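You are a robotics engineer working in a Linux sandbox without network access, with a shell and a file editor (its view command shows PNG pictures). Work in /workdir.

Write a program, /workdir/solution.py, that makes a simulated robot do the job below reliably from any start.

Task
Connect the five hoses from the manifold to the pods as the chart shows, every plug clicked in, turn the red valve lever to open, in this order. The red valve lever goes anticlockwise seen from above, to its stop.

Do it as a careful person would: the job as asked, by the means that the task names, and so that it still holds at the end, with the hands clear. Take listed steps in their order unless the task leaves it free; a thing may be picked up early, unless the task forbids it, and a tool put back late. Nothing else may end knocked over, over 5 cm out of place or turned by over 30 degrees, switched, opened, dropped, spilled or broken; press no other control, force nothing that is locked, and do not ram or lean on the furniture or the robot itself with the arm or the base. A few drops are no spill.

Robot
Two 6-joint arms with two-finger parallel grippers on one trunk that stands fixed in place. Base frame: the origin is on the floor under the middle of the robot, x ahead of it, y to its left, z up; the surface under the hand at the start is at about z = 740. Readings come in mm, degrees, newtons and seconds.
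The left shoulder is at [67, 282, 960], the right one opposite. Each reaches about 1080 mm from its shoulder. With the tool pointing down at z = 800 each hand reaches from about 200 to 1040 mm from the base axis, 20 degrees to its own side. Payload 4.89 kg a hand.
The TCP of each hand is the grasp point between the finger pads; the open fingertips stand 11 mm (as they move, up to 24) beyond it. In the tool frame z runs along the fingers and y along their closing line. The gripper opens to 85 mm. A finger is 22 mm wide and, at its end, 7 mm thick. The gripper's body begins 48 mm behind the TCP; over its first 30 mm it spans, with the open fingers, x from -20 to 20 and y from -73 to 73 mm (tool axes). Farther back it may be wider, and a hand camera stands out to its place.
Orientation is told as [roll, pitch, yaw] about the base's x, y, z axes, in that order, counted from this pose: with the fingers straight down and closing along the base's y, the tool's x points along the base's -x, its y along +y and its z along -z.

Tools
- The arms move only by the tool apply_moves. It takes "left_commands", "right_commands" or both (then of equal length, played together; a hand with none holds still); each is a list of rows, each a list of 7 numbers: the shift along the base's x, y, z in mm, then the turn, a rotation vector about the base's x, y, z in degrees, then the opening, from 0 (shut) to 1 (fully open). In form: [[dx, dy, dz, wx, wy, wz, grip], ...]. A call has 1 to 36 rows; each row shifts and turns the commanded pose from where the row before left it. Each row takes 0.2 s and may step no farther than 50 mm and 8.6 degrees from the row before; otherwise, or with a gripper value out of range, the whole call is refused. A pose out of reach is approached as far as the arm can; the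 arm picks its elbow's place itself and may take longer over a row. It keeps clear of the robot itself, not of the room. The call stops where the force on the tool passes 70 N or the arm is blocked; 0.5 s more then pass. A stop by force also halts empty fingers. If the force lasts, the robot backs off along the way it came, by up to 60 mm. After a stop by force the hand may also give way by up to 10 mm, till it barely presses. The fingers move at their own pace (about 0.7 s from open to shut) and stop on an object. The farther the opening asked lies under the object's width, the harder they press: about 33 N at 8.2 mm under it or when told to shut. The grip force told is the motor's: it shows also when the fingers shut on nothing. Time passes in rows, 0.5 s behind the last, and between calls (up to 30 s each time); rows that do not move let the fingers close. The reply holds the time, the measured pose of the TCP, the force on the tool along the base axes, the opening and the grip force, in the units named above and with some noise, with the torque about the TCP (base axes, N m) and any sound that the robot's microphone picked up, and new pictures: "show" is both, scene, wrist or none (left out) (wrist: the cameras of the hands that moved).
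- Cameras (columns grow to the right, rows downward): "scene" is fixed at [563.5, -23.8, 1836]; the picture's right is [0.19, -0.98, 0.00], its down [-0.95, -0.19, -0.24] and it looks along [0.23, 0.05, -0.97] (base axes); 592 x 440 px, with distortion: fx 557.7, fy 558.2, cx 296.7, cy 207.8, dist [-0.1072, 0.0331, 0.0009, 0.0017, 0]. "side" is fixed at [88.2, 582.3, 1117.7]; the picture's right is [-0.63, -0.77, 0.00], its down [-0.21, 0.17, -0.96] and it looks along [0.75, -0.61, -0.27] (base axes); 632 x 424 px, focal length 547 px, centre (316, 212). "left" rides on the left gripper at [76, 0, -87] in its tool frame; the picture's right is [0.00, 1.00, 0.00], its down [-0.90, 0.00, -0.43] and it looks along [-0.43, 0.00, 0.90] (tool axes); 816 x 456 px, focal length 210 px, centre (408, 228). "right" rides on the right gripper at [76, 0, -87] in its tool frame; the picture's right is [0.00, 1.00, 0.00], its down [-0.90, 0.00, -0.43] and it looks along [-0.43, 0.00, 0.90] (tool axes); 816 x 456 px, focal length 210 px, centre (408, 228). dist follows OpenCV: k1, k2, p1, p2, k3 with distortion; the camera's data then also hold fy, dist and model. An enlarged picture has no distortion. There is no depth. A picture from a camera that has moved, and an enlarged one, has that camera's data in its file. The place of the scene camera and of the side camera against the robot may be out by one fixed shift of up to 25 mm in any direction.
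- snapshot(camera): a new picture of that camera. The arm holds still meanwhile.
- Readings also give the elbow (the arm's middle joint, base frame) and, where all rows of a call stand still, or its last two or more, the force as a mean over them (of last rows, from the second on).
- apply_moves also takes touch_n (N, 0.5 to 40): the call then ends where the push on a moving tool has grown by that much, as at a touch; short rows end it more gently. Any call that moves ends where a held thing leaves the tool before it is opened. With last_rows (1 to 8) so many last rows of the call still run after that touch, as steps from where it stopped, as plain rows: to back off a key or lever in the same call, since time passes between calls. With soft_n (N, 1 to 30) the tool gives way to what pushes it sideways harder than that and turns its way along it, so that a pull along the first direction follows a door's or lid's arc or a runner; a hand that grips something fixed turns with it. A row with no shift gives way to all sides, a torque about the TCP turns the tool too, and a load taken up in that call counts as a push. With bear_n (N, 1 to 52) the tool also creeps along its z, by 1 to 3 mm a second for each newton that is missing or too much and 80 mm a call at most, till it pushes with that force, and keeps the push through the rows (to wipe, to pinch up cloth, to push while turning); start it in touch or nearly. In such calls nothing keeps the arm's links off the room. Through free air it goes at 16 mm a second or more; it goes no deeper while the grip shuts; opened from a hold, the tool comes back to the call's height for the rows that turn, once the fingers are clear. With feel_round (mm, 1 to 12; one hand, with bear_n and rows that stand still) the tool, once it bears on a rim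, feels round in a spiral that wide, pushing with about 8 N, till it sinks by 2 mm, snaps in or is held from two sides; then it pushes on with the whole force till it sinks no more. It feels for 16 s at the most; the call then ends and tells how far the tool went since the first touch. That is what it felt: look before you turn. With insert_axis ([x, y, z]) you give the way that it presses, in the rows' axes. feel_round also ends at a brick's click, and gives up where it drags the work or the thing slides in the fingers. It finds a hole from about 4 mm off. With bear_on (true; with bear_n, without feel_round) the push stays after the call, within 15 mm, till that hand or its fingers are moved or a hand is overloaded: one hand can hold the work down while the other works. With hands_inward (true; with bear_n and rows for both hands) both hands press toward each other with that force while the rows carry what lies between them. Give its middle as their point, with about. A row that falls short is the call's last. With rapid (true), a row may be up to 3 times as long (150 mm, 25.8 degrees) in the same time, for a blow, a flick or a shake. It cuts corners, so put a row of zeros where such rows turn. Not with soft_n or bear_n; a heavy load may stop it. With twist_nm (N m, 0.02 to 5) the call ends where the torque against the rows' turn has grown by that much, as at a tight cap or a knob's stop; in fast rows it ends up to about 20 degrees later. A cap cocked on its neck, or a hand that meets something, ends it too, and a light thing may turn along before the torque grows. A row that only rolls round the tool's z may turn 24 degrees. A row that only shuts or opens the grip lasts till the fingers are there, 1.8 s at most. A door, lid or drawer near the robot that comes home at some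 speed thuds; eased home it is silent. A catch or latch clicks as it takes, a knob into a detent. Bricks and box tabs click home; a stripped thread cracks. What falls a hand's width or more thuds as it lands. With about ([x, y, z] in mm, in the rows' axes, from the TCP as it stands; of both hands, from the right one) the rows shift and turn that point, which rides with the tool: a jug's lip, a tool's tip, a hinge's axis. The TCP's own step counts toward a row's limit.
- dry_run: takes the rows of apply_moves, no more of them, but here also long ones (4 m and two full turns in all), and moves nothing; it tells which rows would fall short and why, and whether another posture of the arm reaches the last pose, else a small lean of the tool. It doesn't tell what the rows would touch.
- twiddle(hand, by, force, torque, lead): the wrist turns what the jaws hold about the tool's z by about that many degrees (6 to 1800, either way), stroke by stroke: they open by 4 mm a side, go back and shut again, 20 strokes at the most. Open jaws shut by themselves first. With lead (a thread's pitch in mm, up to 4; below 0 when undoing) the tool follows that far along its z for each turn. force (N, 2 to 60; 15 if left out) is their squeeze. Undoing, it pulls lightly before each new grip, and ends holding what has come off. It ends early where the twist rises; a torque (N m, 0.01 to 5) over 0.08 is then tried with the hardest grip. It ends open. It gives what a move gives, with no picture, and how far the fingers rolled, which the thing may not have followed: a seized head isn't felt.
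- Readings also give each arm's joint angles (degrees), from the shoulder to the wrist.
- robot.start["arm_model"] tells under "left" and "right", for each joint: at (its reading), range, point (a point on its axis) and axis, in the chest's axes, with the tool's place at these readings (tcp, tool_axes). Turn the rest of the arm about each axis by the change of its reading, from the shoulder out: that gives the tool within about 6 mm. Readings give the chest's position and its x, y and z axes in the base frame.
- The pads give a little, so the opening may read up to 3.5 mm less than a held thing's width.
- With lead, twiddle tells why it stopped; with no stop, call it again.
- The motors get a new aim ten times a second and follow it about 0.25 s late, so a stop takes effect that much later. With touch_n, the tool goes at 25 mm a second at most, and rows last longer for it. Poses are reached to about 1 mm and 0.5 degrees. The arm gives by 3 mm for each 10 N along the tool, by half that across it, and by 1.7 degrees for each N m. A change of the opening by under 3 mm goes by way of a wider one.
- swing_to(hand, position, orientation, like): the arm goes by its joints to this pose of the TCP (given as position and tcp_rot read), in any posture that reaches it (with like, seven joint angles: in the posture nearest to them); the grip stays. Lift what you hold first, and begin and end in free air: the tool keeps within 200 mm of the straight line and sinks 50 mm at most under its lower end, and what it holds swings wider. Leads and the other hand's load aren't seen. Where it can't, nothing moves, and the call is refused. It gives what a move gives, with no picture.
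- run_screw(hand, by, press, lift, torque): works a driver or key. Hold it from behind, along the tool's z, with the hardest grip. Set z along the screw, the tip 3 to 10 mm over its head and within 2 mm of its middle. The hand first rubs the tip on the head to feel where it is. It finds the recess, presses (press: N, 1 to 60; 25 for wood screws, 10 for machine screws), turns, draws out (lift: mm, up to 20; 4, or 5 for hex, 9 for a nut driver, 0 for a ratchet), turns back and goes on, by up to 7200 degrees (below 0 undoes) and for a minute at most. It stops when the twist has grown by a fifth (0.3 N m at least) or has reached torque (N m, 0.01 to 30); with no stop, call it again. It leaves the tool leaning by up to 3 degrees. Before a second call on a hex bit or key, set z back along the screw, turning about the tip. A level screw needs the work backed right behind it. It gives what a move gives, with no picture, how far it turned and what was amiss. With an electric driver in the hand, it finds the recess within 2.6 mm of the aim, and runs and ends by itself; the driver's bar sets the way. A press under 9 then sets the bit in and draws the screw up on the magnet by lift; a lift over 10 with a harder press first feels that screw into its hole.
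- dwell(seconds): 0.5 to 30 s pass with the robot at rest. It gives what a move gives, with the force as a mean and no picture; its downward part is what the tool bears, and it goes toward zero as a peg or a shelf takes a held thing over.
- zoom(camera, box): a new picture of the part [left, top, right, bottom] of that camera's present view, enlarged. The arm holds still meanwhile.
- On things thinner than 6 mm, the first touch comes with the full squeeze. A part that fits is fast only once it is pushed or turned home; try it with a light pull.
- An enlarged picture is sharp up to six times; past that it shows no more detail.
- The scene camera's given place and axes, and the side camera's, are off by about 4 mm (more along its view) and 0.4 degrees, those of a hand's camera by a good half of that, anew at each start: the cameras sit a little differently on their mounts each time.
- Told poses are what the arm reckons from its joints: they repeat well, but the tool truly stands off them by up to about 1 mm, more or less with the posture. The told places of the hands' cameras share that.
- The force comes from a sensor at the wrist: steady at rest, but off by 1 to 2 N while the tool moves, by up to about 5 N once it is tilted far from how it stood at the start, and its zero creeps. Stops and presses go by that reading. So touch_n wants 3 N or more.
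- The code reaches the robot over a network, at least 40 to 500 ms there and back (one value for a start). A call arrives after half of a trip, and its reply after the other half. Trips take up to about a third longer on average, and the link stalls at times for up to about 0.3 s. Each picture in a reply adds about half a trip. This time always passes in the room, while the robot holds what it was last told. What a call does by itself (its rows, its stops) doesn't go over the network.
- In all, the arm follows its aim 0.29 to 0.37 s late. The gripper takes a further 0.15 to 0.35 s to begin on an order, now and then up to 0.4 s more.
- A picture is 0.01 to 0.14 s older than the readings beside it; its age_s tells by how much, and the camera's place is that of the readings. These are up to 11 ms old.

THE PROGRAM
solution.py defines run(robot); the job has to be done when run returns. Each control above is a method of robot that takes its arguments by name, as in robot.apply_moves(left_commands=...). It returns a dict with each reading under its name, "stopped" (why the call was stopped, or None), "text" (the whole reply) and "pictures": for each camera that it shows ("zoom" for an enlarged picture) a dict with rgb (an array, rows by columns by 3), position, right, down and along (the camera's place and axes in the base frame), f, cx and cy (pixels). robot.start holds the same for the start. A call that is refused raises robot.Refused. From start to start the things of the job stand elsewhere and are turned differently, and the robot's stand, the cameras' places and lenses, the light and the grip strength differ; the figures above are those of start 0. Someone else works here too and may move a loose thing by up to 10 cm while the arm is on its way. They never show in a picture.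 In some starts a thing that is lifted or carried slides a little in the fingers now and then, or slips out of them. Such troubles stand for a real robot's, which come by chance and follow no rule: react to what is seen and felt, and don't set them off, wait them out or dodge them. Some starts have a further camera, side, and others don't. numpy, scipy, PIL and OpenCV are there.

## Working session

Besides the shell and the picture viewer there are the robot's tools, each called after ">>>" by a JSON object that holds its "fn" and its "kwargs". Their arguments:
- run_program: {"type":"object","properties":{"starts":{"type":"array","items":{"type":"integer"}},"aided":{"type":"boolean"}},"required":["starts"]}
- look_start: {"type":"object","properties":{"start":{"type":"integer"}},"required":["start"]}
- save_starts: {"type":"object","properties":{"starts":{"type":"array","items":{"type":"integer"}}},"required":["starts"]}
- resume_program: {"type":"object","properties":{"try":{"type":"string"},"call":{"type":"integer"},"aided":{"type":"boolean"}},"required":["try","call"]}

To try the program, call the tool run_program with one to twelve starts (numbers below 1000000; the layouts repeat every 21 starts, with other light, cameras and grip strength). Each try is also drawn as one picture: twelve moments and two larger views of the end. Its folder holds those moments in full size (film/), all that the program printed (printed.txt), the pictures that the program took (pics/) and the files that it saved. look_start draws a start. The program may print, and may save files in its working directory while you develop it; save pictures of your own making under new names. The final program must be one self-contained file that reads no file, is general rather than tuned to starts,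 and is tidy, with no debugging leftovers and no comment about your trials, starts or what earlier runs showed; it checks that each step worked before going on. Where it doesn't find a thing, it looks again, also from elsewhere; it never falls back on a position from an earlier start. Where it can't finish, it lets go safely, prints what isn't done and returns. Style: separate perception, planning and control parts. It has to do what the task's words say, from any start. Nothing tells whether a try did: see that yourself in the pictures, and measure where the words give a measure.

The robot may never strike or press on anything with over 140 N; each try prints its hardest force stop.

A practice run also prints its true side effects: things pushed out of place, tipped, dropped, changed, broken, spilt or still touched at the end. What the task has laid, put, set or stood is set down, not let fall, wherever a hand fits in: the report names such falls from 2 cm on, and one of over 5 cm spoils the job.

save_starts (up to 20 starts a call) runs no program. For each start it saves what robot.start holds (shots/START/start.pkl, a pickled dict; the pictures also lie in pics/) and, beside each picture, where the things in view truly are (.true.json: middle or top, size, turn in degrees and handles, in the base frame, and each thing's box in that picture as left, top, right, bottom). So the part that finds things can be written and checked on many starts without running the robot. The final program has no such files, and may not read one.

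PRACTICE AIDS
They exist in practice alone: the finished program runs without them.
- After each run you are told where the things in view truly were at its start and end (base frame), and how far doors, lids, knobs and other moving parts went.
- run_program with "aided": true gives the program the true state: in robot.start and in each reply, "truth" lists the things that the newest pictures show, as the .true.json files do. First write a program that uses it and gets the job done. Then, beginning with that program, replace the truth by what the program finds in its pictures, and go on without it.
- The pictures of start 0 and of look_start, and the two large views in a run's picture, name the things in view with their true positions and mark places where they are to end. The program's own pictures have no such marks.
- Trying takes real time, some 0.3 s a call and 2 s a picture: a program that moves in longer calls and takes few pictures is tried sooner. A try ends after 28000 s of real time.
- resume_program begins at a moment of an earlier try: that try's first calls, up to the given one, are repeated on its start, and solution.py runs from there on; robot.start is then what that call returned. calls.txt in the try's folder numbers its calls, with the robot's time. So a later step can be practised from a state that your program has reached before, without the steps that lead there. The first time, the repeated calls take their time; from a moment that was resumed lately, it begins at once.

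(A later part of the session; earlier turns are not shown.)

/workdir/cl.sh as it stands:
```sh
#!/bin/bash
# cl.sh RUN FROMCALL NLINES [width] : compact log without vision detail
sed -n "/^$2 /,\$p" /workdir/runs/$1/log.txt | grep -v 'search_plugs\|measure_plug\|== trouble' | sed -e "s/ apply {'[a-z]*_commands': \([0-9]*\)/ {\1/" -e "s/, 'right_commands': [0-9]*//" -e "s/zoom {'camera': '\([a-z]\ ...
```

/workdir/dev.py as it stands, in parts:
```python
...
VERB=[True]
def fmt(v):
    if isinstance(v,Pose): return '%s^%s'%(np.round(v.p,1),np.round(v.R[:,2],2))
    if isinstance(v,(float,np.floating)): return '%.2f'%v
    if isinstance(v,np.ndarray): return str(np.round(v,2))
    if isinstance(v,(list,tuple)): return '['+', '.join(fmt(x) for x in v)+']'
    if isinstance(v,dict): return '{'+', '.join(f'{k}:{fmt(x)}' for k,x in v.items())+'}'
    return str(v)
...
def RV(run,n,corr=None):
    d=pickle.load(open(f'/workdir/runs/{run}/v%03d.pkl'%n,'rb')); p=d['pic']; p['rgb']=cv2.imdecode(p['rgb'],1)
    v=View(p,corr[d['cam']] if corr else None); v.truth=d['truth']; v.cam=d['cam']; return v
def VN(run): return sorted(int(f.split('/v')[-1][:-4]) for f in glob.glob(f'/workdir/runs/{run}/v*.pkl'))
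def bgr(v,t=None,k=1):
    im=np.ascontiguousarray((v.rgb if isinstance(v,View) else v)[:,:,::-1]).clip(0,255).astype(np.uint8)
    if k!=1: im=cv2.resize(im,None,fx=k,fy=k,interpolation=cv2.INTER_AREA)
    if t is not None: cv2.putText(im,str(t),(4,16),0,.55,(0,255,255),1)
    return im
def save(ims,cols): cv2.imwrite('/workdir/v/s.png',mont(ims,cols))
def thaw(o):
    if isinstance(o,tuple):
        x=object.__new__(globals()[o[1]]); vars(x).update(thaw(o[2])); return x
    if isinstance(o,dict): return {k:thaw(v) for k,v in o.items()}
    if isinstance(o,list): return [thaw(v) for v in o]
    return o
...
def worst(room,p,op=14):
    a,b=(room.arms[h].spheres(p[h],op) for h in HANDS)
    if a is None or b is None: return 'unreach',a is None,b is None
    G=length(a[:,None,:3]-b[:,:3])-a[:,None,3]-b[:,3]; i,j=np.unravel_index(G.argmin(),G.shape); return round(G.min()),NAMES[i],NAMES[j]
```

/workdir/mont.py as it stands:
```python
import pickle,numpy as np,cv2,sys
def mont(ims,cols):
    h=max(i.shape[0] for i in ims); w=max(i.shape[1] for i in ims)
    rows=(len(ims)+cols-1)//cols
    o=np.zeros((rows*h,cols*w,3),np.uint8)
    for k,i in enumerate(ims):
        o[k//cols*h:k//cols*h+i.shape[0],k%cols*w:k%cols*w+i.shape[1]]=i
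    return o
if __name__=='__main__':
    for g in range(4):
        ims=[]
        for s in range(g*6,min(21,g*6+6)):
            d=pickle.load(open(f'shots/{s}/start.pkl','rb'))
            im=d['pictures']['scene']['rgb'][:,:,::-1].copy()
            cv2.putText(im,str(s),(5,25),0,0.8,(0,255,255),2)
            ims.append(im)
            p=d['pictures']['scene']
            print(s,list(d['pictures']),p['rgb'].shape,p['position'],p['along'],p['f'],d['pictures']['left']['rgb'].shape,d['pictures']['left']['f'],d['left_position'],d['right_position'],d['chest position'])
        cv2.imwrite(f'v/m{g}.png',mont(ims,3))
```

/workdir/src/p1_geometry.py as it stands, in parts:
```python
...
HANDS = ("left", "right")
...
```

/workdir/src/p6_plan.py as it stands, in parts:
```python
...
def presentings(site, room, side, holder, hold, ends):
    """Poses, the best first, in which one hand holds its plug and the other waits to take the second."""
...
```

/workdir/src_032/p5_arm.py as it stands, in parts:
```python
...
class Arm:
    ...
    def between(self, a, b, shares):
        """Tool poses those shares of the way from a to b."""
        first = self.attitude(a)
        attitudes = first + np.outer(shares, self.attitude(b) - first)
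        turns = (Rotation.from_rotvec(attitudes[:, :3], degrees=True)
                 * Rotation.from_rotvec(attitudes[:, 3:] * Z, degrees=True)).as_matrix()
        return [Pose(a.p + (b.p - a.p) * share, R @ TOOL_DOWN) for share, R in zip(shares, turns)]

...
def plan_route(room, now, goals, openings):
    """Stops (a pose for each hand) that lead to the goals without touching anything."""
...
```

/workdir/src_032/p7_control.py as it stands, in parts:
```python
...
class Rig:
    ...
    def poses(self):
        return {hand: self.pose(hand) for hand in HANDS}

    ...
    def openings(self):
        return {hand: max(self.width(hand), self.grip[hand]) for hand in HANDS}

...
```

>>> {"fn": "run_program", "kwargs": {"starts": [27,29,30,40,140,161,22,31]}}

```text
start 27: the program ran to its end; ended at 944 s after 416 calls; force stops 0; side effects: none; picture: runs/037_start27/film.png
truly, at the start (base frame, mm): red hose middle [810.0, -199.0, 744.0]; red hose plug middle [703.0, -223.0, 747.0], turned -56.0 degrees; red hose plug middle [728.0, -260.0, 747.0], turned -56.0 degrees; yellow hose middle [838.0, 344.0, 744.0]; yellow hose plug middle [733.0, 361.0, 747.0], turned -87.0 degrees; yellow hose plug middle [735.0, 317.0, 747.0], turned -87.0 degrees; green hose middle [764.0, -394.0, 744.0]; green hose plug middle [665.0, -354.0, 747.0], turned -100.0 degrees; green hose plug middle [657.0, -397.0, 747.0], turned -100.0 degrees; blue hose middle [733.0, 274.0, 744.0]; blue hose plug middle [627.0, 253.0, 747.0], turned -63.0 degrees; blue hose plug middle [647.0, 214.0, 747.0], turned -63.0 degrees; white hose middle [736.0, 396.0, 744.0]; white hose plug middle [632.0, 418.0, 747.0], turned -90.0 degrees; white hose plug middle [632.0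, 374.0, 747.0], turned -90.0 degrees; red valve lever middle [856.0, -170.0, 785.0], turned to 0.0 degrees (shut 0.0, open 90.0)
truly, at the end (base frame, mm): red hose middle [839.0, 77.0, 896.0]; red hose plug middle [900.0, 104.0, 795.0], turned -156.0 degrees; red hose plug middle [791.0, 64.0, 794.0], turned -160.0 degrees; yellow hose middle [815.0, 88.0, 889.0]; yellow hose plug middle [900.0, 52.0, 795.0], turned 167.0 degrees; yellow hose plug middle [729.0, 128.0, 793.0], turned 165.0 degrees; green hose middle [814.0, 4.0, 892.0]; green hose plug middle [729.0, 0.0, 794.0], turned 0.0 degrees; green hose plug middle [900.0, 0.0, 795.0], turned 27.0 degrees; blue hose middle [813.0, -94.0, 889.0]; blue hose plug middle [900.0, -52.0, 795.0], turned -179.0 degrees; blue hose plug middle [729.0, -128.0, 793.0], turned -150.0 degrees; white hose middle [844.0, -84.0, 897.0]; white hose plug middle [900.0, -103.0, 795.0], turned 173.0 degrees; white hose plug middle [790.0, -64.0, 793.0], turned 175.0 degrees; red valve lever middle [900.0, -214.0, 785.0], turned to 90.0 degrees (shut 0.0, open 90.0)
truly, parts that move: red valve lever turns from 0 (shut) to 90 (open) degrees: 0 at the start, 0 to 90 on the way, 90 at the end
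red hose: the fingers did not get the tube
All five hoses are connected and the valve is open.
real 936 s cpu 86 s

start 29: the program ran to its end; ended at 725 s after 418 calls; force stops 0; side effects: none; picture: runs/037_start29/film.png
truly, at the start (base frame, mm): red hose middle [839.0, -375.0, 744.0]; red hose plug middle [733.0, -400.0, 747.0], turned -58.0 degrees; red hose plug middle [756.0, -438.0, 747.0], turned -58.0 degrees; yellow hose middle [730.0, 285.0, 752.0]; yellow hose plug middle [635.0, 251.0, 749.0], turned 100.0 degrees; yellow hose plug middle [644.0, 229.0, 748.0], turned 132.0 degrees; green hose middle [835.0, -539.0, 744.0]; green hose plug middle [729.0, -526.0, 747.0], turned -85.0 degrees; green hose plug middle [733.0, -570.0, 747.0], turned -85.0 degrees; blue hose middle [874.0, 122.0, 744.0]; blue hose plug middle [775.0, 161.0, 747.0], turned -99.0 degrees; blue hose plug middle [767.0, 117.0, 747.0], turned -99.0 degrees; white hose middle [826.0, 260.0, 745.0]; white hose plug middle [736.0, 316.0, 747.0], turned -109.0 degrees; white hose plug middle [726.0, 291.0, 748.0], turned -120.0 degrees; red valve lever middle [856.0, -270.0, 785.0], turned to 0.0 degrees (shut 0.0, open 90.0)
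truly, at the end (base frame, mm): red hose middle [853.0, -18.0, 896.0]; red hose plug middle [791.0, -36.0, 794.0], turned 21.0 degrees; red hose plug middle [900.0, 3.0, 795.0], turned 5.0 degrees; yellow hose middle [815.0, -4.0, 889.0]; yellow hose plug middle [729.0, 28.0, 793.0], turned 16.0 degrees; yellow hose plug middle [900.0, -48.0, 795.0], turned 22.0 degrees; green hose middle [814.0, -96.0, 892.0]; green hose plug middle [729.0, -100.0, 793.0], turned -1.0 degrees; green hose plug middle [900.0, -100.0, 796.0], turned 25.0 degrees; blue hose middle [815.0, -190.0, 889.0]; blue hose plug middle [729.0, -228.0, 793.0], turned 36.0 degrees; blue hose plug middle [900.0, -152.0, 795.0], turned 3.0 degrees; white hose middle [843.0, -185.0, 897.0]; white hose plug middle [900.0, -203.0, 795.0], turned 166.0 degrees; white hose plug middle [790.0, -164.0, 793.0], turned 154.0 degrees; red valve lever middle [900.0, -314.0, 785.0], turned to 90.0 degrees (shut 0.0, open 90.0)
truly, parts that move: red valve lever turns from 0 (shut) to 90 (open) degrees: 0 at the start, 0 to 90 on the way, 90 at the end
All five hoses are connected and the valve is open.
real 744 s cpu 84 s

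start 30: the program ran to its end; ended at 770 s after 415 calls; force stops 0; side effects: none; picture: runs/037_start30/film.png
truly, at the start (base frame, mm): red hose middle [729.0, -356.0, 750.0]; red hose plug middle [661.0, -275.0, 747.0], turned -128.0 degrees; red hose plug middle [634.0, -310.0, 747.0], turned -128.0 degrees; yellow hose middle [836.0, 295.0, 744.0]; yellow hose plug middle [730.0, 314.0, 747.0], turned -90.0 degrees; yellow hose plug middle [732.0, 273.0, 747.0], turned -89.0 degrees; green hose middle [826.0, -318.0, 744.0]; green hose plug middle [728.0, -361.0, 747.0], turned -55.0 degrees; green hose plug middle [753.0, -397.0, 747.0], turned -55.0 degrees; blue hose middle [756.0, 275.0, 745.0]; blue hose plug middle [650.0, 279.0, 747.0], turned -80.0 degrees; blue hose plug middle [654.0, 245.0, 747.0], turned -85.0 degrees; white hose middle [819.0, 385.0, 744.0]; white hose plug middle [738.0, 453.0, 747.0], turned -117.0 degrees; white hose plug middle [716.0, 414.0, 747.0], turned -118.0 degrees; red valve lever middle [856.0, -170.0, 785.0], turned to 0.0 degrees (shut 0.0, open 90.0)
truly, at the end (base frame, mm): red hose middle [842.0, 87.0, 896.0]; red hose plug middle [900.0, 104.0, 795.0], turned -123.0 degrees; red hose plug middle [790.0, 64.0, 793.0], turned -155.0 degrees; yellow hose middle [815.0, 88.0, 889.0]; yellow hose plug middle [900.0, 52.0, 795.0], turned 162.0 degrees; yellow hose plug middle [729.0, 128.0, 794.0], turned 147.0 degrees; green hose middle [815.0, 3.0, 892.0]; green hose plug middle [729.0, 0.0, 793.0], turned 3.0 degrees; green hose plug middle [900.0, 0.0, 795.0], turned 9.0 degrees; blue hose middle [817.0, -95.0, 889.0]; blue hose plug middle [900.0, -52.0, 795.0], turned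 -176.0 degrees; blue hose plug middle [729.0, -128.0, 794.0], turned -158.0 degrees; white hose middle [845.0, -86.0, 897.0]; white hose plug middle [900.0, -104.0, 795.0], turned 165.0 degrees; white hose plug middle [791.0, -64.0, 793.0], turned 152.0 degrees; red valve lever middle [900.0, -214.0, 785.0], turned to 90.0 degrees (shut 0.0, open 90.0)
truly, parts that move: red valve lever turns from 0 (shut) to 90 (open) degrees: 0 at the start, 0 to 90 on the way, 90 at the end
yellow hose: a move fell short (stopped in row 7 (right hand): the held thing left the tool; the commanded pose is now the measured one)
All five hoses are connected and the valve is open.
real 754 s cpu 88 s

start 40: the program ran to its end; ended at 745 s after 435 calls; force stops 1, the hardest at 80 N; side effects: none; picture: runs/037_start40/film.png
truly, at the start (base frame, mm): red hose middle [849.0, -341.0, 744.0]; red hose plug middle [742.0, -338.0, 747.0], turned -80.0 degrees; red hose plug middle [751.0, -383.0, 747.0], turned -79.0 degrees; yellow hose middle [764.0, 304.0, 747.0]; yellow hose plug middle [659.0, 284.0, 747.0], turned -67.0 degrees; yellow hose plug middle [676.0, 245.0, 747.0], turned -68.0 degrees; green hose middle [759.0, -326.0, 745.0]; green hose plug middle [653.0, -312.0, 747.0], turned -85.0 degrees; green hose plug middle [656.0, -355.0, 747.0], turned -86.0 degrees; blue hose middle [861.0, 150.0, 744.0]; blue hose plug middle [765.0, 198.0, 747.0], turned -105.0 degrees; blue hose plug middle [754.0, 155.0, 747.0], turned -105.0 degrees; white hose middle [792.0, 359.0, 744.0]; white hose plug middle [706.0, 425.0, 747.0], turned -116.0 degrees; white hose plug middle [689.0, 385.0, 747.0], turned -116.0 degrees; red valve lever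 middle [856.0, -220.0, 785.0], turned to 0.0 degrees (shut 0.0, open 90.0)
truly, at the end (base frame, mm): red hose middle [846.0, 34.0, 897.0]; red hose plug middle [791.0, 14.0, 793.0], turned 28.0 degrees; red hose plug middle [900.0, 53.0, 795.0], turned -4.0 degrees; yellow hose middle [787.0, 135.0, 859.0]; yellow hose plug middle [728.0, 78.0, 795.0], turned 4.0 degrees; yellow hose plug middle [839.0, 90.0, 758.0], turned 42.0 degrees; green hose middle [813.0, -48.0, 892.0]; green hose plug middle [729.0, -50.0, 794.0], turned 4.0 degrees; green hose plug middle [900.0, -50.0, 795.0], turned 38.0 degrees; blue hose middle [814.0, -137.0, 889.0]; blue hose plug middle [728.0, -178.0, 793.0], turned 28.0 degrees; blue hose plug middle [900.0, -102.0, 795.0], turned 10.0 degrees; white hose middle [843.0, -135.0, 896.0]; white hose plug middle [900.0, -153.0, 795.0], turned 163.0 degrees; white hose plug middle [790.0, -114.0, 793.0], turned 158.0 degrees; red valve lever middle [856.0, -220.0, 785.0], turned to 0.0 degrees (shut 0.0, open 90.0)
truly, parts that move: red valve lever turns from 0 (shut) to 90 (open) degrees: 0 at the start, 0 to 0 on the way, 0 at the end
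Stopped: the valve stays shut while a hose is missing.
Not done: yellow hose, valve.
real 776 s cpu 87 s

start 140: the program ran to its end; ended at 932 s after 454 calls; force stops 0; side effects: none; picture: runs/037_start140/film.png
truly, at the start (base frame, mm): red hose middle [892.0, -146.0, 744.0]; red hose plug middle [786.0, -141.0, 747.0], turned -51.0 degrees; red hose plug middle [814.0, -174.0, 747.0], turned -50.0 degrees; yellow hose middle [877.0, 456.0, 744.0]; yellow hose plug middle [770.0, 447.0, 747.0], turned -74.0 degrees; yellow hose plug middle [783.0, 405.0, 747.0], turned -74.0 degrees; green hose middle [743.0, -191.0, 744.0]; green hose plug middle [637.0, -171.0, 747.0], turned -63.0 degrees; green hose plug middle [658.0, -210.0, 747.0], turned -62.0 degrees; blue hose middle [762.0, 357.0, 744.0]; blue hose plug middle [656.0, 371.0, 747.0], turned -86.0 degrees; blue hose plug middle [660.0, 327.0, 747.0], turned -86.0 degrees; white hose middle [781.0, 529.0, 744.0]; white hose plug middle [675.0, 546.0, 747.0], turned -87.0 degrees; white hose plug middle [677.0, 502.0, 747.0], turned -87.0 degrees; red valve lever middle [856.0, -70.0, 785.0], turned to 0.0 degrees (shut 0.0, open 90.0)
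truly, at the end (base frame, mm): red hose middle [819.0, 203.0, 880.0]; red hose plug middle [900.0, 203.0, 795.0], turned -173.0 degrees; red hose plug middle [791.0, 164.0, 794.0], turned 83.0 degrees; yellow hose middle [822.0, 201.0, 887.0]; yellow hose plug middle [729.0, 228.0, 793.0], turned 14.0 degrees; yellow hose plug middle [900.0, 152.0, 795.0], turned 20.0 degrees; green hose middle [807.0, 55.0, 861.0]; green hose plug middle [900.0, 100.0, 796.0], turned -114.0 degrees; green hose plug middle [728.0, 99.0, 794.0], turned -110.0 degrees; blue hose middle [816.0, 3.0, 889.0]; blue hose plug middle [900.0, 48.0, 795.0], turned 169.0 degrees; blue hose plug middle [729.0, -28.0, 793.0], turned -154.0 degrees; white hose middle [843.0, 18.0, 897.0]; white hose plug middle [900.0, -4.0, 795.0], turned 162.0 degrees; white hose plug middle [790.0, 36.0, 793.0], turned 158.0 degrees; red valve lever middle [900.0, -114.0, 785.0], turned to 90.0 degrees (shut 0.0, open 90.0)
truly, parts that move: red valve lever turns from 0 (shut) to 90 (open) degrees: 0 at the start, 0 to 90 on the way, 90 at the end
green hose: a plug was lost from view
red hose: a plug did not sit well in the fingers
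All five hoses are connected and the valve is open.
real 929 s cpu 110 s

start 161: the program ran to its end; ended at 1296 s after 602 calls; force stops 2, the hardest at 106 N; side effects: none; picture: runs/037_start161/film.png
truly, at the start (base frame, mm): red hose middle [892.0, -146.0, 744.0]; red hose plug middle [786.0, -141.0, 747.0], turned -51.0 degrees; red hose plug middle [814.0, -174.0, 747.0], turned -50.0 degrees; yellow hose middle [877.0, 456.0, 744.0]; yellow hose plug middle [770.0, 447.0, 747.0], turned -74.0 degrees; yellow hose plug middle [783.0, 405.0, 747.0], turned -74.0 degrees; green hose middle [743.0, -191.0, 744.0]; green hose plug middle [637.0, -171.0, 747.0], turned -63.0 degrees; green hose plug middle [658.0, -210.0, 747.0], turned -62.0 degrees; blue hose middle [762.0, 357.0, 744.0]; blue hose plug middle [656.0, 371.0, 747.0], turned -86.0 degrees; blue hose plug middle [660.0, 327.0, 747.0], turned -86.0 degrees; white hose middle [781.0, 529.0, 744.0]; white hose plug middle [675.0, 546.0, 747.0], turned -87.0 degrees; white hose plug middle [677.0, 502.0, 747.0], turned -87.0 degrees; red valve lever middle [856.0, -70.0, 785.0], turned to 0.0 degrees (shut 0.0, open 90.0)
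truly, at the end (base frame, mm): red hose middle [812.0, 206.0, 873.0]; red hose plug middle [900.0, 204.0, 795.0], turned -170.0 degrees; red hose plug middle [791.0, 164.0, 793.0], turned 86.0 degrees; yellow hose middle [817.0, 205.0, 888.0]; yellow hose plug middle [899.0, 152.0, 797.0], turned -162.0 degrees; yellow hose plug middle [729.0, 228.0, 796.0], turned 122.0 degrees; green hose middle [805.0, 57.0, 866.0]; green hose plug middle [900.0, 100.0, 796.0], turned -118.0 degrees; green hose plug middle [728.0, 99.0, 794.0], turned -109.0 degrees; blue hose middle [816.0, 4.0, 889.0]; blue hose plug middle [900.0, 48.0, 796.0], turned 169.0 degrees; blue hose plug middle [729.0, -28.0, 793.0], turned -157.0 degrees; white hose middle [843.0, 17.0, 896.0]; white hose plug middle [900.0, -4.0, 795.0], turned 158.0 degrees; white hose plug middle [790.0, 36.0, 793.0], turned 152.0 degrees; red valve lever middle [900.0, -114.0, 785.0], turned to 90.0 degrees (shut 0.0, open 90.0)
truly, parts that move: red valve lever turns from 0 (shut) to 90 (open) degrees: 0 at the start, 0 to 90 on the way, 90 at the end
green hose: a plug was lost from view
red hose: a plug did not sit well in the fingers
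red hose: a move fell short (stopped in row 5 (left hand): the force on the tool passed its limit at 106 N (the readings are from after the stop) (hand on the other arm); the commanded pose is now the measured one)
red hose: a move fell short (stopped in row 6 (right hand): the force on the tool passed its limit at 70 N (the readings are from after the stop) (hand on the other arm); the commanded pose is now the measured one)
red hose: the fingers did not get the tube
red hose: a move fell short (out of reach)
red hose: no hanging plug can be seen
red hose: no hanging plug can be seen
red hose: no hanging plug can be seen
red hose: none of the poses can be reached
All five hoses are connected and the valve is open.
real 1275 s cpu 163 s

start 22: the program ran to its end; ended at 886 s after 415 calls; force stops 0; side effects: none; picture: runs/037_start22/film.png
truly, at the start (base frame, mm): red hose middle [879.0, -249.0, 745.0]; red hose plug middle [773.0, -223.0, 747.0], turned -74.0 degrees; red hose plug middle [785.0, -265.0, 747.0], turned -73.0 degrees; yellow hose middle [862.0, 257.0, 744.0]; yellow hose plug middle [782.0, 327.0, 747.0], turned -119.0 degrees; yellow hose plug middle [760.0, 289.0, 747.0], turned -119.0 degrees; green hose middle [868.0, -466.0, 744.0]; green hose plug middle [767.0, -434.0, 747.0], turned -96.0 degrees; green hose plug middle [762.0, -478.0, 747.0], turned -96.0 degrees; blue hose middle [753.0, 263.0, 750.0]; blue hose plug middle [651.0, 285.0, 748.0], turned -91.0 degrees; blue hose plug middle [650.0, 241.0, 748.0], turned -92.0 degrees; white hose middle [890.0, 383.0, 744.0]; white hose plug middle [796.0, 434.0, 747.0], turned -107.0 degrees; white hose plug middle [783.0, 392.0, 747.0], turned -107.0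 degrees; red valve lever middle [856.0, -170.0, 785.0], turned to 0.0 degrees (shut 0.0, open 90.0)
truly, at the end (base frame, mm): red hose middle [832.0, 71.0, 892.0]; red hose plug middle [900.0, 103.0, 795.0], turned -153.0 degrees; red hose plug middle [791.0, 64.0, 794.0], turned -154.0 degrees; yellow hose middle [813.0, 86.0, 889.0]; yellow hose plug middle [900.0, 52.0, 795.0], turned 175.0 degrees; yellow hose plug middle [729.0, 128.0, 794.0], turned 166.0 degrees; green hose middle [814.0, 3.0, 892.0]; green hose plug middle [729.0, 0.0, 793.0], turned -1.0 degrees; green hose plug middle [900.0, -1.0, 795.0], turned 28.0 degrees; blue hose middle [816.0, -88.0, 889.0]; blue hose plug middle [900.0, -52.0, 795.0], turned -170.0 degrees; blue hose plug middle [729.0, -128.0, 793.0], turned -150.0 degrees; white hose middle [847.0, -87.0, 897.0]; white hose plug middle [900.0, -105.0, 796.0], turned 176.0 degrees; white hose plug middle [791.0, -64.0, 794.0], turned 161.0 degrees; red valve lever middle [900.0, -214.0, 785.0], turned to 90.0 degrees (shut 0.0, open 90.0)
truly, parts that move: red valve lever turns from 0 (shut) to 90 (open) degrees: 0 at the start, 0 to 90 on the way, 90 at the end
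yellow hose: the hose is no longer where it was seen
All five hoses are connected and the valve is open.
real 882 s cpu 83 s

start 31: the program ran to its end; ended at 848 s after 393 calls; force stops 0; side effects: none; picture: runs/037_start31/film.png
truly, at the start (base frame, mm): red hose middle [762.0, -366.0, 744.0]; red hose plug middle [681.0, -297.0, 747.0], turned -119.0 degrees; red hose plug middle [660.0, -336.0, 747.0], turned -119.0 degrees; yellow hose middle [746.0, 234.0, 744.0]; yellow hose plug middle [653.0, 286.0, 747.0], turned -107.0 degrees; yellow hose plug middle [640.0, 244.0, 747.0], turned -107.0 degrees; green hose middle [856.0, -549.0, 744.0]; green hose plug middle [768.0, -489.0, 747.0], turned -112.0 degrees; green hose plug middle [751.0, -529.0, 747.0], turned -112.0 degrees; blue hose middle [760.0, 165.0, 744.0]; blue hose plug middle [658.0, 197.0, 747.0], turned -96.0 degrees; blue hose plug middle [654.0, 154.0, 747.0], turned -96.0 degrees; white hose middle [786.0, 447.0, 744.0]; white hose plug middle [682.0, 426.0, 747.0], turned -67.0 degrees; white hose plug middle [699.0, 385.0, 747.0], turned -67.0 degrees; red valve lever middle [856.0, -220.0, 785.0], turned to 0.0 degrees (shut 0.0, open 90.0)
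truly, at the end (base frame, mm): red hose middle [847.0, 28.0, 896.0]; red hose plug middle [900.0, 54.0, 795.0], turned -132.0 degrees; red hose plug middle [791.0, 14.0, 793.0], turned -159.0 degrees; yellow hose middle [815.0, 39.0, 889.0]; yellow hose plug middle [900.0, 2.0, 795.0], turned 180.0 degrees; yellow hose plug middle [729.0, 78.0, 793.0], turned 154.0 degrees; green hose middle [814.0, -47.0, 891.0]; green hose plug middle [729.0, -50.0, 793.0], turned 6.0 degrees; green hose plug middle [900.0, -50.0, 795.0], turned 2.0 degrees; blue hose middle [815.0, -144.0, 889.0]; blue hose plug middle [900.0, -102.0, 795.0], turned 179.0 degrees; blue hose plug middle [728.0, -178.0, 793.0], turned -162.0 degrees; white hose middle [847.0, -128.0, 896.0]; white hose plug middle [790.0, -114.0, 793.0], turned -21.0 degrees; white hose plug middle [900.0, -154.0, 795.0], turned -47.0 degrees; red valve lever middle [900.0, -264.0, 785.0], turned to 90.0 degrees (shut 0.0, open 90.0)
truly, parts that move: red valve lever turns from 0 (shut) to 90 (open) degrees: 0 at the start, 0 to 90 on the way, 90 at the end
All five hoses are connected and the valve is open.
real 774 s cpu 80 s
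```

```bash
cd /workdir && for r in 40 161; do grep -n "passed its limit" runs/037_start$r/log.txt | cut -c1-330; done; ls runs/037_start40/s*.pkl runs/037_start161/s*.pkl | xargs -n1 basename | tr '\n' ' '
```

```text
484:211 t333.5 apply {'left_commands': 7, 'right_commands': 7} L [874.7, 89.5, 899.6] [2.4, -34.7, -75.2] F[3.9, -1.3, -3.1] w24.0/0.1 | R [625.6, 80.0, 924.4] [-2.1, -40.4, 2.5] F[4.2, -1.5, 0.0] w24.0/0.0 heard: pop ; stops so far: 1, the hardest at 80 N ; stopped in row 5 (left hand): the force on the tool passed its limit at
765:325 t641.8 apply {'left_commands': 10, 'right_commands': 10} L [714.4, -175.1, 1076.4] [0.1, -40.0, -90.7] F[5.2, 3.7, 1.0] w14.8/23.6 | R [713.0, -187.4, 922.1] [-0.8, -21.1, 69.8] F[-2.6, -3.1, -5.3] w36.0/0.1 stops so far: 1, the hardest at 106 N ; stopped in row 5 (left hand): the force on the tool passed its limit at 10
766:  # TROUBLE what=a move fell short (stopped in row 5 (left hand): the force on the tool passed its limit at 106 N (the readings are from after the stop) (hand on the other arm); the commanded pose is now the measured one)
772:327 t646.8 apply {'left_commands': 10, 'right_commands': 10} L [681.7, -165.7, 1121.2] [2.1, -44.0, -92.1] F[-2.8, 5.9, -0.2] w14.8/23.7 | R [684.8, -196.5, 968.2] [-1.9, -17.7, 70.0] F[1.0, -4.5, -1.3] w36.0/0.0 stops so far: 2, the hardest at 106 N ; stopped in row 6 (right hand): the force on the tool passed its limit at 
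773:  # TROUBLE what=a move fell short (stopped in row 6 (right hand): the force on the tool passed its limit at 70 N (the readings are from after the stop) (hand on the other arm); the commanded pose is now the measured one)
s075_known.pkl s097_picked_green.pkl s117_trouble_green.pkl s135_both_green.pkl s152_done_green.pkl s172_picked_yellow.pkl s193_both_yellow.pkl s210_done_yellow.pkl s231_picked_blue.pkl s253_both_blue.pkl s270_done_blue.pkl s289_picked_red.pkl s323_trouble_red.pkl s325_trouble_red.pkl s327_trouble_red.pkl s353_trouble_red.pkl s370_trouble_red.pkl s402_trouble_red.pkl s421_trouble_red.pkl s439_trouble_red.pkl s464_picked_red.pkl s485_trouble_red.pkl s507_both_red.pkl s524_done_red.pkl s545_picked_white.pkl s567_both_white.pkl s584_done_white.pkl s584_valve.pkl s071_known.pkl s093_picked_green.pkl s115_both_green.pkl s135_done_green.pkl s155_picked_yellow.pkl s178_both_yellow.pkl s211_done_yellow.pkl s231_picked_blue.pkl s273_both_blue.pkl s290_done_blue.pkl s311_picked_red.pkl s334_both_red.pkl s354_done_red.pkl s374_picked_white.pkl s396_both_white.pkl s416_done_white.pkl s416_valve.pkl 
```

```bash
cd /workdir && sed -n '/^166 /,/^212 /p' runs/037_start40/log.txt | grep -v 'sight_collar\|zoom\|search_plugs\|measure_plug\|# aim\|leads' | sed -e 's/stopped in row.*//' -e "s/apply {'[a-z]*_commands'//" -e 's/ w14[0-9.]*\/[0-9.]*//g' -e "s/'insert_axis.*}//" -e 's/, /,/g' -e "s/,'right_commands': [0-9]*//" -e 's/ t[0-9.]* / /' -e 's/the left tool went.*//' | cut -c1-150 | awk 'NR<=8||NR>=14' | head -66
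```

```text
166 : 2} L [755.7,265.0,1120.1] [-5.7,-77.7,-89.1] F[3.1,-0.3,1.2] w36.5/0.0 
167 : 6} L [761.2,333.6,1135.0] [-5.7,-77.7,-89.0] F[3.3,-0.5,1.2] w36.5/0.0 
  # step twists={right:32.19} doubtful=[] giver=None
  # measure_held support=0.82 hold=[20.1 -1.1 46.7]^[-0.59 -0.   -0.81]
169 : 21,'left_commands': 21} L [730.0,350.4,1046.8] [-10.9,-27.8,-6.9] F[0.6,0.4,0.6] w36.5/0.1 | R [718.0,259.4,1039.8] [-0.4,-35.9,30.2] F[0.5,-1.0
170 : 11} L [691.5,389.9,969.8] [0.0,-63.9,-37.8] F[1.6,-0.9,1.4] w36.5/0.0 
  # spot_plugs near=[790.55 312.15 902.72] plugs=[[728.3 263.7 990.1]^[-0.  0.  1.],[758.5 290.7 852.1]^[0.15 0.29 0.94]]
  # swivels costs={0:0.35,-30:2.29,30:1.41,60:2.48}
  # step twists={right:37.47,left:23.44} doubtful=[] giver=None
  == both_yellow
179 : 12} L [834.7,170.2,1024.8] [0.0,-37.0,-74.7] F[1.6,0.4,0.1] | R [618.5,188.7,1026.2] [0.1,-35.8,-0.3] F[0.3,-0.9,0.9] 
180 : 7} L [823.2,61.2,1025.3] [0.3,-36.6,-75.4] F[1.7,0.6,0.2] | R [607.1,79.5,1026.3] [-0.3,-35.8,0.1] F[0.4,-1.0,1.2] 
181 : 7} L [886.6,46.8,905.2] [0.2,-36.5,-74.9] F[1.6,0.2,0.6] | R [681.7,80.0,906.0] [-0.1,-36.1,0.4] F[0.4,-0.7,0.9] 
182 : 6} L [896.3,13.4,846.0] [0.1,-36.5,-74.9] F[1.7,0.3,0.4] | R [716.8,80.2,845.4] [-0.1,-35.6,-0.2] F[1.0,-0.7,0.5] 
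  # measure_held support=0.64 hold=[19.3 -0.5 45.7]^[-0.58  0.   -0.82]
184 : 3} L [897.1,11.6,839.1] [0.1,-35.1,-75.3] F[1.6,0.3,0.3] 
185 : 5,'touch_n': 5} L [897.9,11.3,830.6] [0.2,-35.2,-75.3] F[3.0,-0.3,0.7] 
  # touch depth=4.56
  # enter depth=4.56
  # measure_held support=0.74 hold=[20.9  0.1 46. ]^[-0.58 -0.01 -0.82]
187 : 3} R [719.6,78.2,839.5] [-0.6,-35.4,0.2] F[1.0,-0.9,1.1] 
188 : 5,'touch_n': 5} R [719.5,78.5,837.0] [-0.7,-35.4,0.2] F[0.7,-1.0,2.4] 
  # touch depth=-1.05
189 : 3,'bear_n': 10,'feel_round': 4, R [719.1,77.9,829.9] [-0.2,-36.1,-0.1] F[0.4,-0.5,3.0] the right tool went since the first touch: [-0.2,-0.4,-7.
  # measure_held support=0.70 hold=[22.4  0.  44.9]^[-0.64 -0.   -0.77]
  # straighten plug=[727.5  77.8 780.5]^[ 0.06 -0.    1.  ]
191 : 3,'touch_n': 5} R [719.1,78.0,829.9] [-0.3,-36.2,-0.1] F[0.9,-0.6,2.1] 
  # enter depth=5.88
192 : 16,'touch_n': 21} L [897.9,12.0,821.4] [0.6,-35.7,-75.7] F[1.2,-0.4,2.8] heard: snap ; 
  # push clicked=True depth=13.67
193 : 8,'touch_n': 7} L [897.9,11.7,821.6] [0.5,-35.3,-75.7] F[0.4,1.1,-2.0] 
  # pull depth=13.54
194 : 16,'touch_n': 21} R [719.9,78.1,826.4] [-0.3,-36.9,-0.2] F[0.3,-0.2,2.5] 
  # push clicked=False depth=9.27
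  # measure_held support=0.63 hold=[22.3  0.  43. ]^[-0.65  0.   -0.76]
  # straighten plug=[727.9  77.9 778.6]^[0.07 0.   1.  ]
196 : 6,'touch_n': 15} R [719.5,78.4,844.7] [0.0,-36.0,-0.5] F[0.3,-0.7,1.4] 
197 : 5} R [681.6,78.1,873.9] [-0.4,-40.8,0.4] F[1.2,-1.5,1.1] 
198 : 5} R [681.7,77.8,933.0] [0.3,-41.0,-0.1] F[0.7,-1.1,0.6] 
199 : 4} R [716.8,78.4,933.3] [0.1,-40.7,-0.1] F[0.1,-0.8,0.8] 
200 : 6} R [716.7,79.2,844.6] [0.1,-40.8,-0.1] F[1.5,-0.9,1.7] 
  # measure_held support=0.69 hold=[21.9  0.7 43.7]^[-0.64 -0.   -0.77]
202 : 3} R [718.3,77.7,837.4] [-0.2,-39.5,0.0] F[1.2,-0.8,1.4] 
203 : 5,'touch_n': 5} R [718.2,77.7,834.6] [-0.1,-39.5,0.0] F[0.5,-0.2,1.2] 
  # touch depth=-0.60
204 : 3,'bear_n': 10,'feel_round': 4, R [715.7,80.2,825.3] [-2.2,-40.5,2.4] F[1.0,-3.2,1.2] the right tool went since the first touch: [-2.4,2.4,-5.9]
  # measure_held support=0.57 hold=[19.7 -1.2 44.2]^[-0.62  0.03 -0.79]
  # straighten plug=[729.5  77.8 778.9]^[-0.04  0.06  1.  ]
206 : 3,'touch_n': 5} R [715.7,79.8,825.2] [-2.0,-40.5,2.3] F[0.8,-1.7,2.4] 
  # enter depth=7.57
207 : 16,'touch_n': 24} R [716.1,79.3,820.1] [-2.2,-41.4,2.0] F[0.0,-3.9,2.8] heard: snap ; 
  # push clicked=True depth=12.44
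208 : 8,'touch_n': 7} R [716.2,79.0,820.4] [-2.1,-40.6,2.5] F[0.2,-1.8,0.8] 
  # pull depth=12.34
209 : 2} L [897.8,11.8,821.6] [0.5,-35.4,-75.7] F[1.9,0.1,0.3] w24.0/0.1 | R [715.5,80.3,820.2] [-2.1,-40.6,2.5] F[0.5,-0.5,1.3] w24.0/0.0 
210 : 7} L [886.2,55.0,871.4] [0.5,-35.4,-75.7] F[1.8,-0.2,-0.1] w24.0/0.1 | R [671.0,80.5,870.3] [-2.1,-40.6,2.5] F[0.3,-0.4,1.1] w24.0/0.0 
211 : 7} L [874.7,89.5,899.6] [2.4,-34.7,-75.2] F[3.9,-1.3,-3.1] w24.0/0.1 | R [625.6,80.0,924.4] [-2.1,-40.4,2.5] F[4.2,-1.5,0.0] w24.0/0.0 heard: po
  == done_yellow
  # step twists={} doubtful=[] giver=None
212 : 22} R [519.1,-429.1,1100.6] [0.2,-0.6,0.1] F[0.4,0.1,0.3] w24.0/0.0 stops so far: 1,the hardest at 80 N
```

```bash
cd /workdir && ./cl.sh 037_start161 305 34 170 | grep -v "^[0-9]* z[lr]"
```

```text
  # spot_plugs near=[ 746.22 -264.25  902.68] plugs=[[ 732.3 -186.6  990.1]^[-0.  0.  1.],[ 734.7 -264.1  854.3]^[-0.02  0.21  0.98]]
  # leads leads=[]
  # swivels costs={0:0.04,30:1.08,60:1.51,90:3.63}
307 t604.5 {10} R [720.0,-281.9,946.2] [-5.7,-25.3,72.8] w36.4 
  # close_in azimuth=-110.00 twist=-1.16
309 t608.5 {5} R [721.9,-242.1,917.2] [-1.6,-29.9,70.9] w36.4 
311 t613.2 {4} R [724.9,-221.1,902.3] [-1.8,-30.5,71.0] w36.4 
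313 t617.8 {4} R [725.8,-204.2,892.3] [-1.9,-31.1,71.1] w36.4 
315 t621.6 {3} R [729.3,-191.6,888.3] [-1.1,-30.8,70.6] w36.4 
317 t625.4 {3} R [731.6,-181.4,885.9] [-0.4,-32.1,70.1] w36.4 
319 t628.7 {3} R [735.0,-172.8,883.2] [0.3,-32.3,69.6] w36.4 
320 t630.6 {5} R [743.4,-146.1,841.8] [1.4,-30.2,69.6] w36.4 
321 t632.3 {2} R [743.3,-146.2,841.8] [1.4,-30.3,69.5] w0.0 
322 t634.0 {2} R [743.3,-146.2,841.7] [1.4,-30.4,69.5] w36.0 
323 t636.1 {6} R [730.4,-174.9,886.4] [2.8,-27.0,69.1] w36.0 
  # TROUBLE what=a plug did not sit well in the fingers
  # step twists={left:71.26} doubtful=[] giver=None
  # measure_held support=0.44 hold=[20.6  1.2 46.3]^[-0.77 -0.02 -0.64]
  # measure_held support=0.62 hold=[29.5  0.7 34.5]^[-0.9  -0.01 -0.44]
325 t641.8 {10} L [714.4,-175.1,1076.4] [0.1,-40.0,-90.7] w14.8 | R [713.0,-187.4,922.1] [-0.8,-21.1,69.8] w36.0 stops so far: 1,the hardest at 106 N ; stopped in row 5 (
  # TROUBLE what=a move fell short (stopped in row 5 (left hand): the force on the tool passed its limit at 106 N (the readings are from after the stop) (hand on the othe
  # step twists={left:71.68} doubtful=[left] giver=None
  # measure_held support=0.10 hold=[30.3  1.5 34.7]^[-0.81 -0.02 -0.58]
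  # measure_held support=0.21 hold=[25.9 -1.  31.3]^[-0.87  0.03 -0.49]
```

```bash
cd /workdir && python3 - <<'EOF'
from dev import *
VERB[0]=False
run='037_start161'
job,=thaw(pickle.load(open(f'runs/{run}/s323_trouble_red.pkl','rb')))
j2,=thaw(pickle.load(open(f'runs/{run}/s325_trouble_red.pkl','rb')))
rig=job.rig; room=rig.room; now=rig.poses(); op=rig.openings()
for g in presentings(job.site,room,job.side,'left',j2.holds['left'],job.ends):
    try: R=plan_route(room,now,g,op); break
    except NoWay: print('no')
print(fmt(R))
S=[dict(zip(HANDS,s)) for s in zip(*(room.arms[h].between(now[h],R[0][h],np.linspace(0,1,12)) for h in HANDS))]
print([worst(room,s,30) for s in S]); print(worst(room,j2.rig.poses()))
ims=[bgr(RV(run,n),n,.45) for n in (308,314,324,326)]+[bgr(RV('037_start40',n),n,.45) for n in (183,205,214,216) if n in VN('037_start40')]
save(ims,4)
EOF
```

```text
[{left:[ 659.  -113.2 1091.6]^[-0.   -0.61 -0.8 ], right:[ 660.4 -244.9 1091.6]^[ 0.12  0.44 -0.89]}, {left:[ 792.7 -168.2 1091.6]^[-0.01 -0.9  -0.44], right:[ 768.9 -374.7 1077.1]^[ 0.18  0.72 -0.67]}]
[(6, 'f', 'body'), (9, 'f', 'body'), (14, 'f', 'body'), (20, 'f', 'body'), (31, 'f', 'body'), (40, 'f', 'f'), (44, 'f', 'f'), (50, 'f', 'f'), (60, 'f', 'f'), (68, 'f', 'f'), (75, 'f', 'f'), (86, 'f', 'f')]
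(1, 'f', 'body')
```

View /workdir/v/s.png

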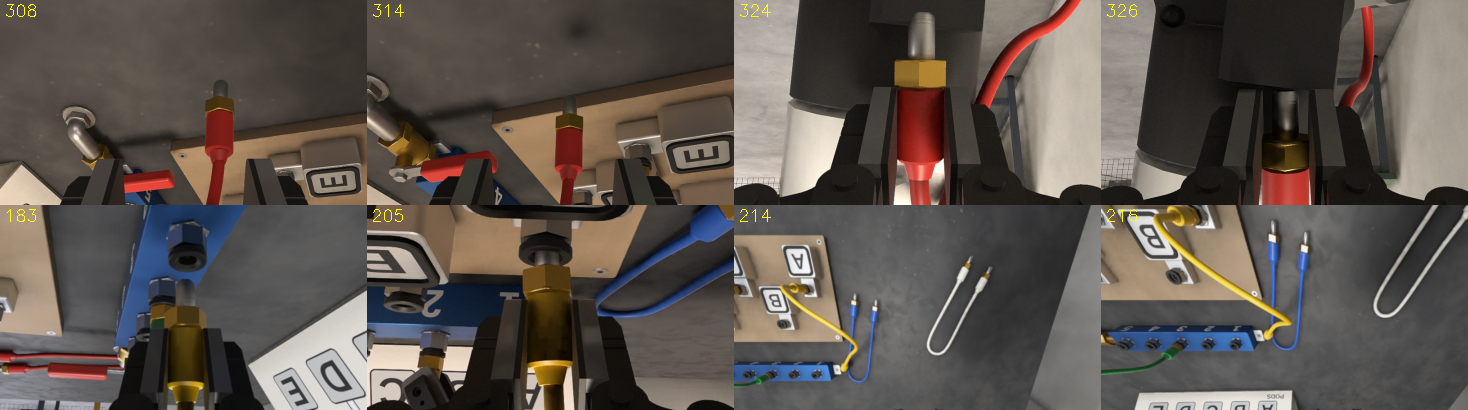

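```bash
cd /workdir && grep -ho "heard: [a-z, ]*" runs/03[0-7]*/log.txt | sort | uniq -c; sed -n '/^19[4-9] /,/^210 /p' runs/037_start161/log.txt | grep "# \(touch\|enter\|push\|pull\|straighten\|TROUBLE\|measure_held\)" | tr -s ' ' | tr '\n' ' '; echo; ./cl.sh 037_start161 364 9 150; grep -h "# touch" runs/037*/log.txt | sed 's/.*=//' | sort -n | awk '{printf "%.0f\n",$1}' | uniq -c | tr -s ' ' | tr '\n' ';'; echo; grep -c "feel_round" runs/037*/log.txt | sed 's/runs.037_start//;s/.log.txt//' | tr '\n' ' '; grep "push clicked=False" runs/037*/log.txt | sed 's/runs.037_start//;s/.log.txt.*=/:/' | tr '\n' ' '
```

```text
      1 heard: pop 
    231 heard: snap 
      1 heard: thud
      1 heard: thud, thud
 # measure_held support=0.76 hold=[20. 0. 46.2]^[-0.59 -0. -0.81]  # touch depth=4.46  # enter depth=4.46  # measure_held support=0.76 hold=[19.4 0.5 46.4]^[-0.6 0. -0.8]  # touch depth=3.87  # enter depth=3.87  # push clicked=True depth=14.39  # pull depth=14.26  # push clicked=True depth=13.84  # pull depth=13.64 
364 t733.8 {4} L [789.2,246.0,934.1] [-0.3,0.2,-12.8] w23.6 stops so far: 2,the hardest at 106 N
365 t736.1 {7,'touch_n': 4} L [789.2,246.3,910.8] [-0.3,0.2,-12.8] w23.6 stops so far: 2,the hardest at 106 N
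366 t737.2 {1} L [789.5,246.2,912.2] [-0.3,0.2,-12.8] w23.6 stops so far: 2,the hardest at 106 N
367 t739.1 {2} L [789.5,246.2,912.3] [-0.4,0.1,-12.8] w7.2 stops so far: 2,the hardest at 106 N
  # share_out cost=2.78 ends={left:[[899.89 204.39 787.32],90],right:[[791.08 164.49 786.06],-180]}
368 t741.7 {7} L [765.2,268.7,930.9] [-15.2,-18.5,-10.5] w5.6 stops so far: 2,the hardest at 106 N
369 t744.0 {7} L [744.4,293.1,930.3] [-32.9,-36.2,-1.8] w5.2 stops so far: 2,the hardest at 106 N
370 t746.3 {7} L [723.1,329.0,933.7] [-62.0,-51.4,19.5] w5.2 stops so far: 2,the hardest at 106 N
  # TROUBLE what=a move fell short (out of reach)
 6 -1; 2 -0; 4 0; 7 2; 6 3; 38 4; 18 5;
140:1 161:0 22:5 27:5 29:3 30:0 31:0 40:5 40:9.27 
```

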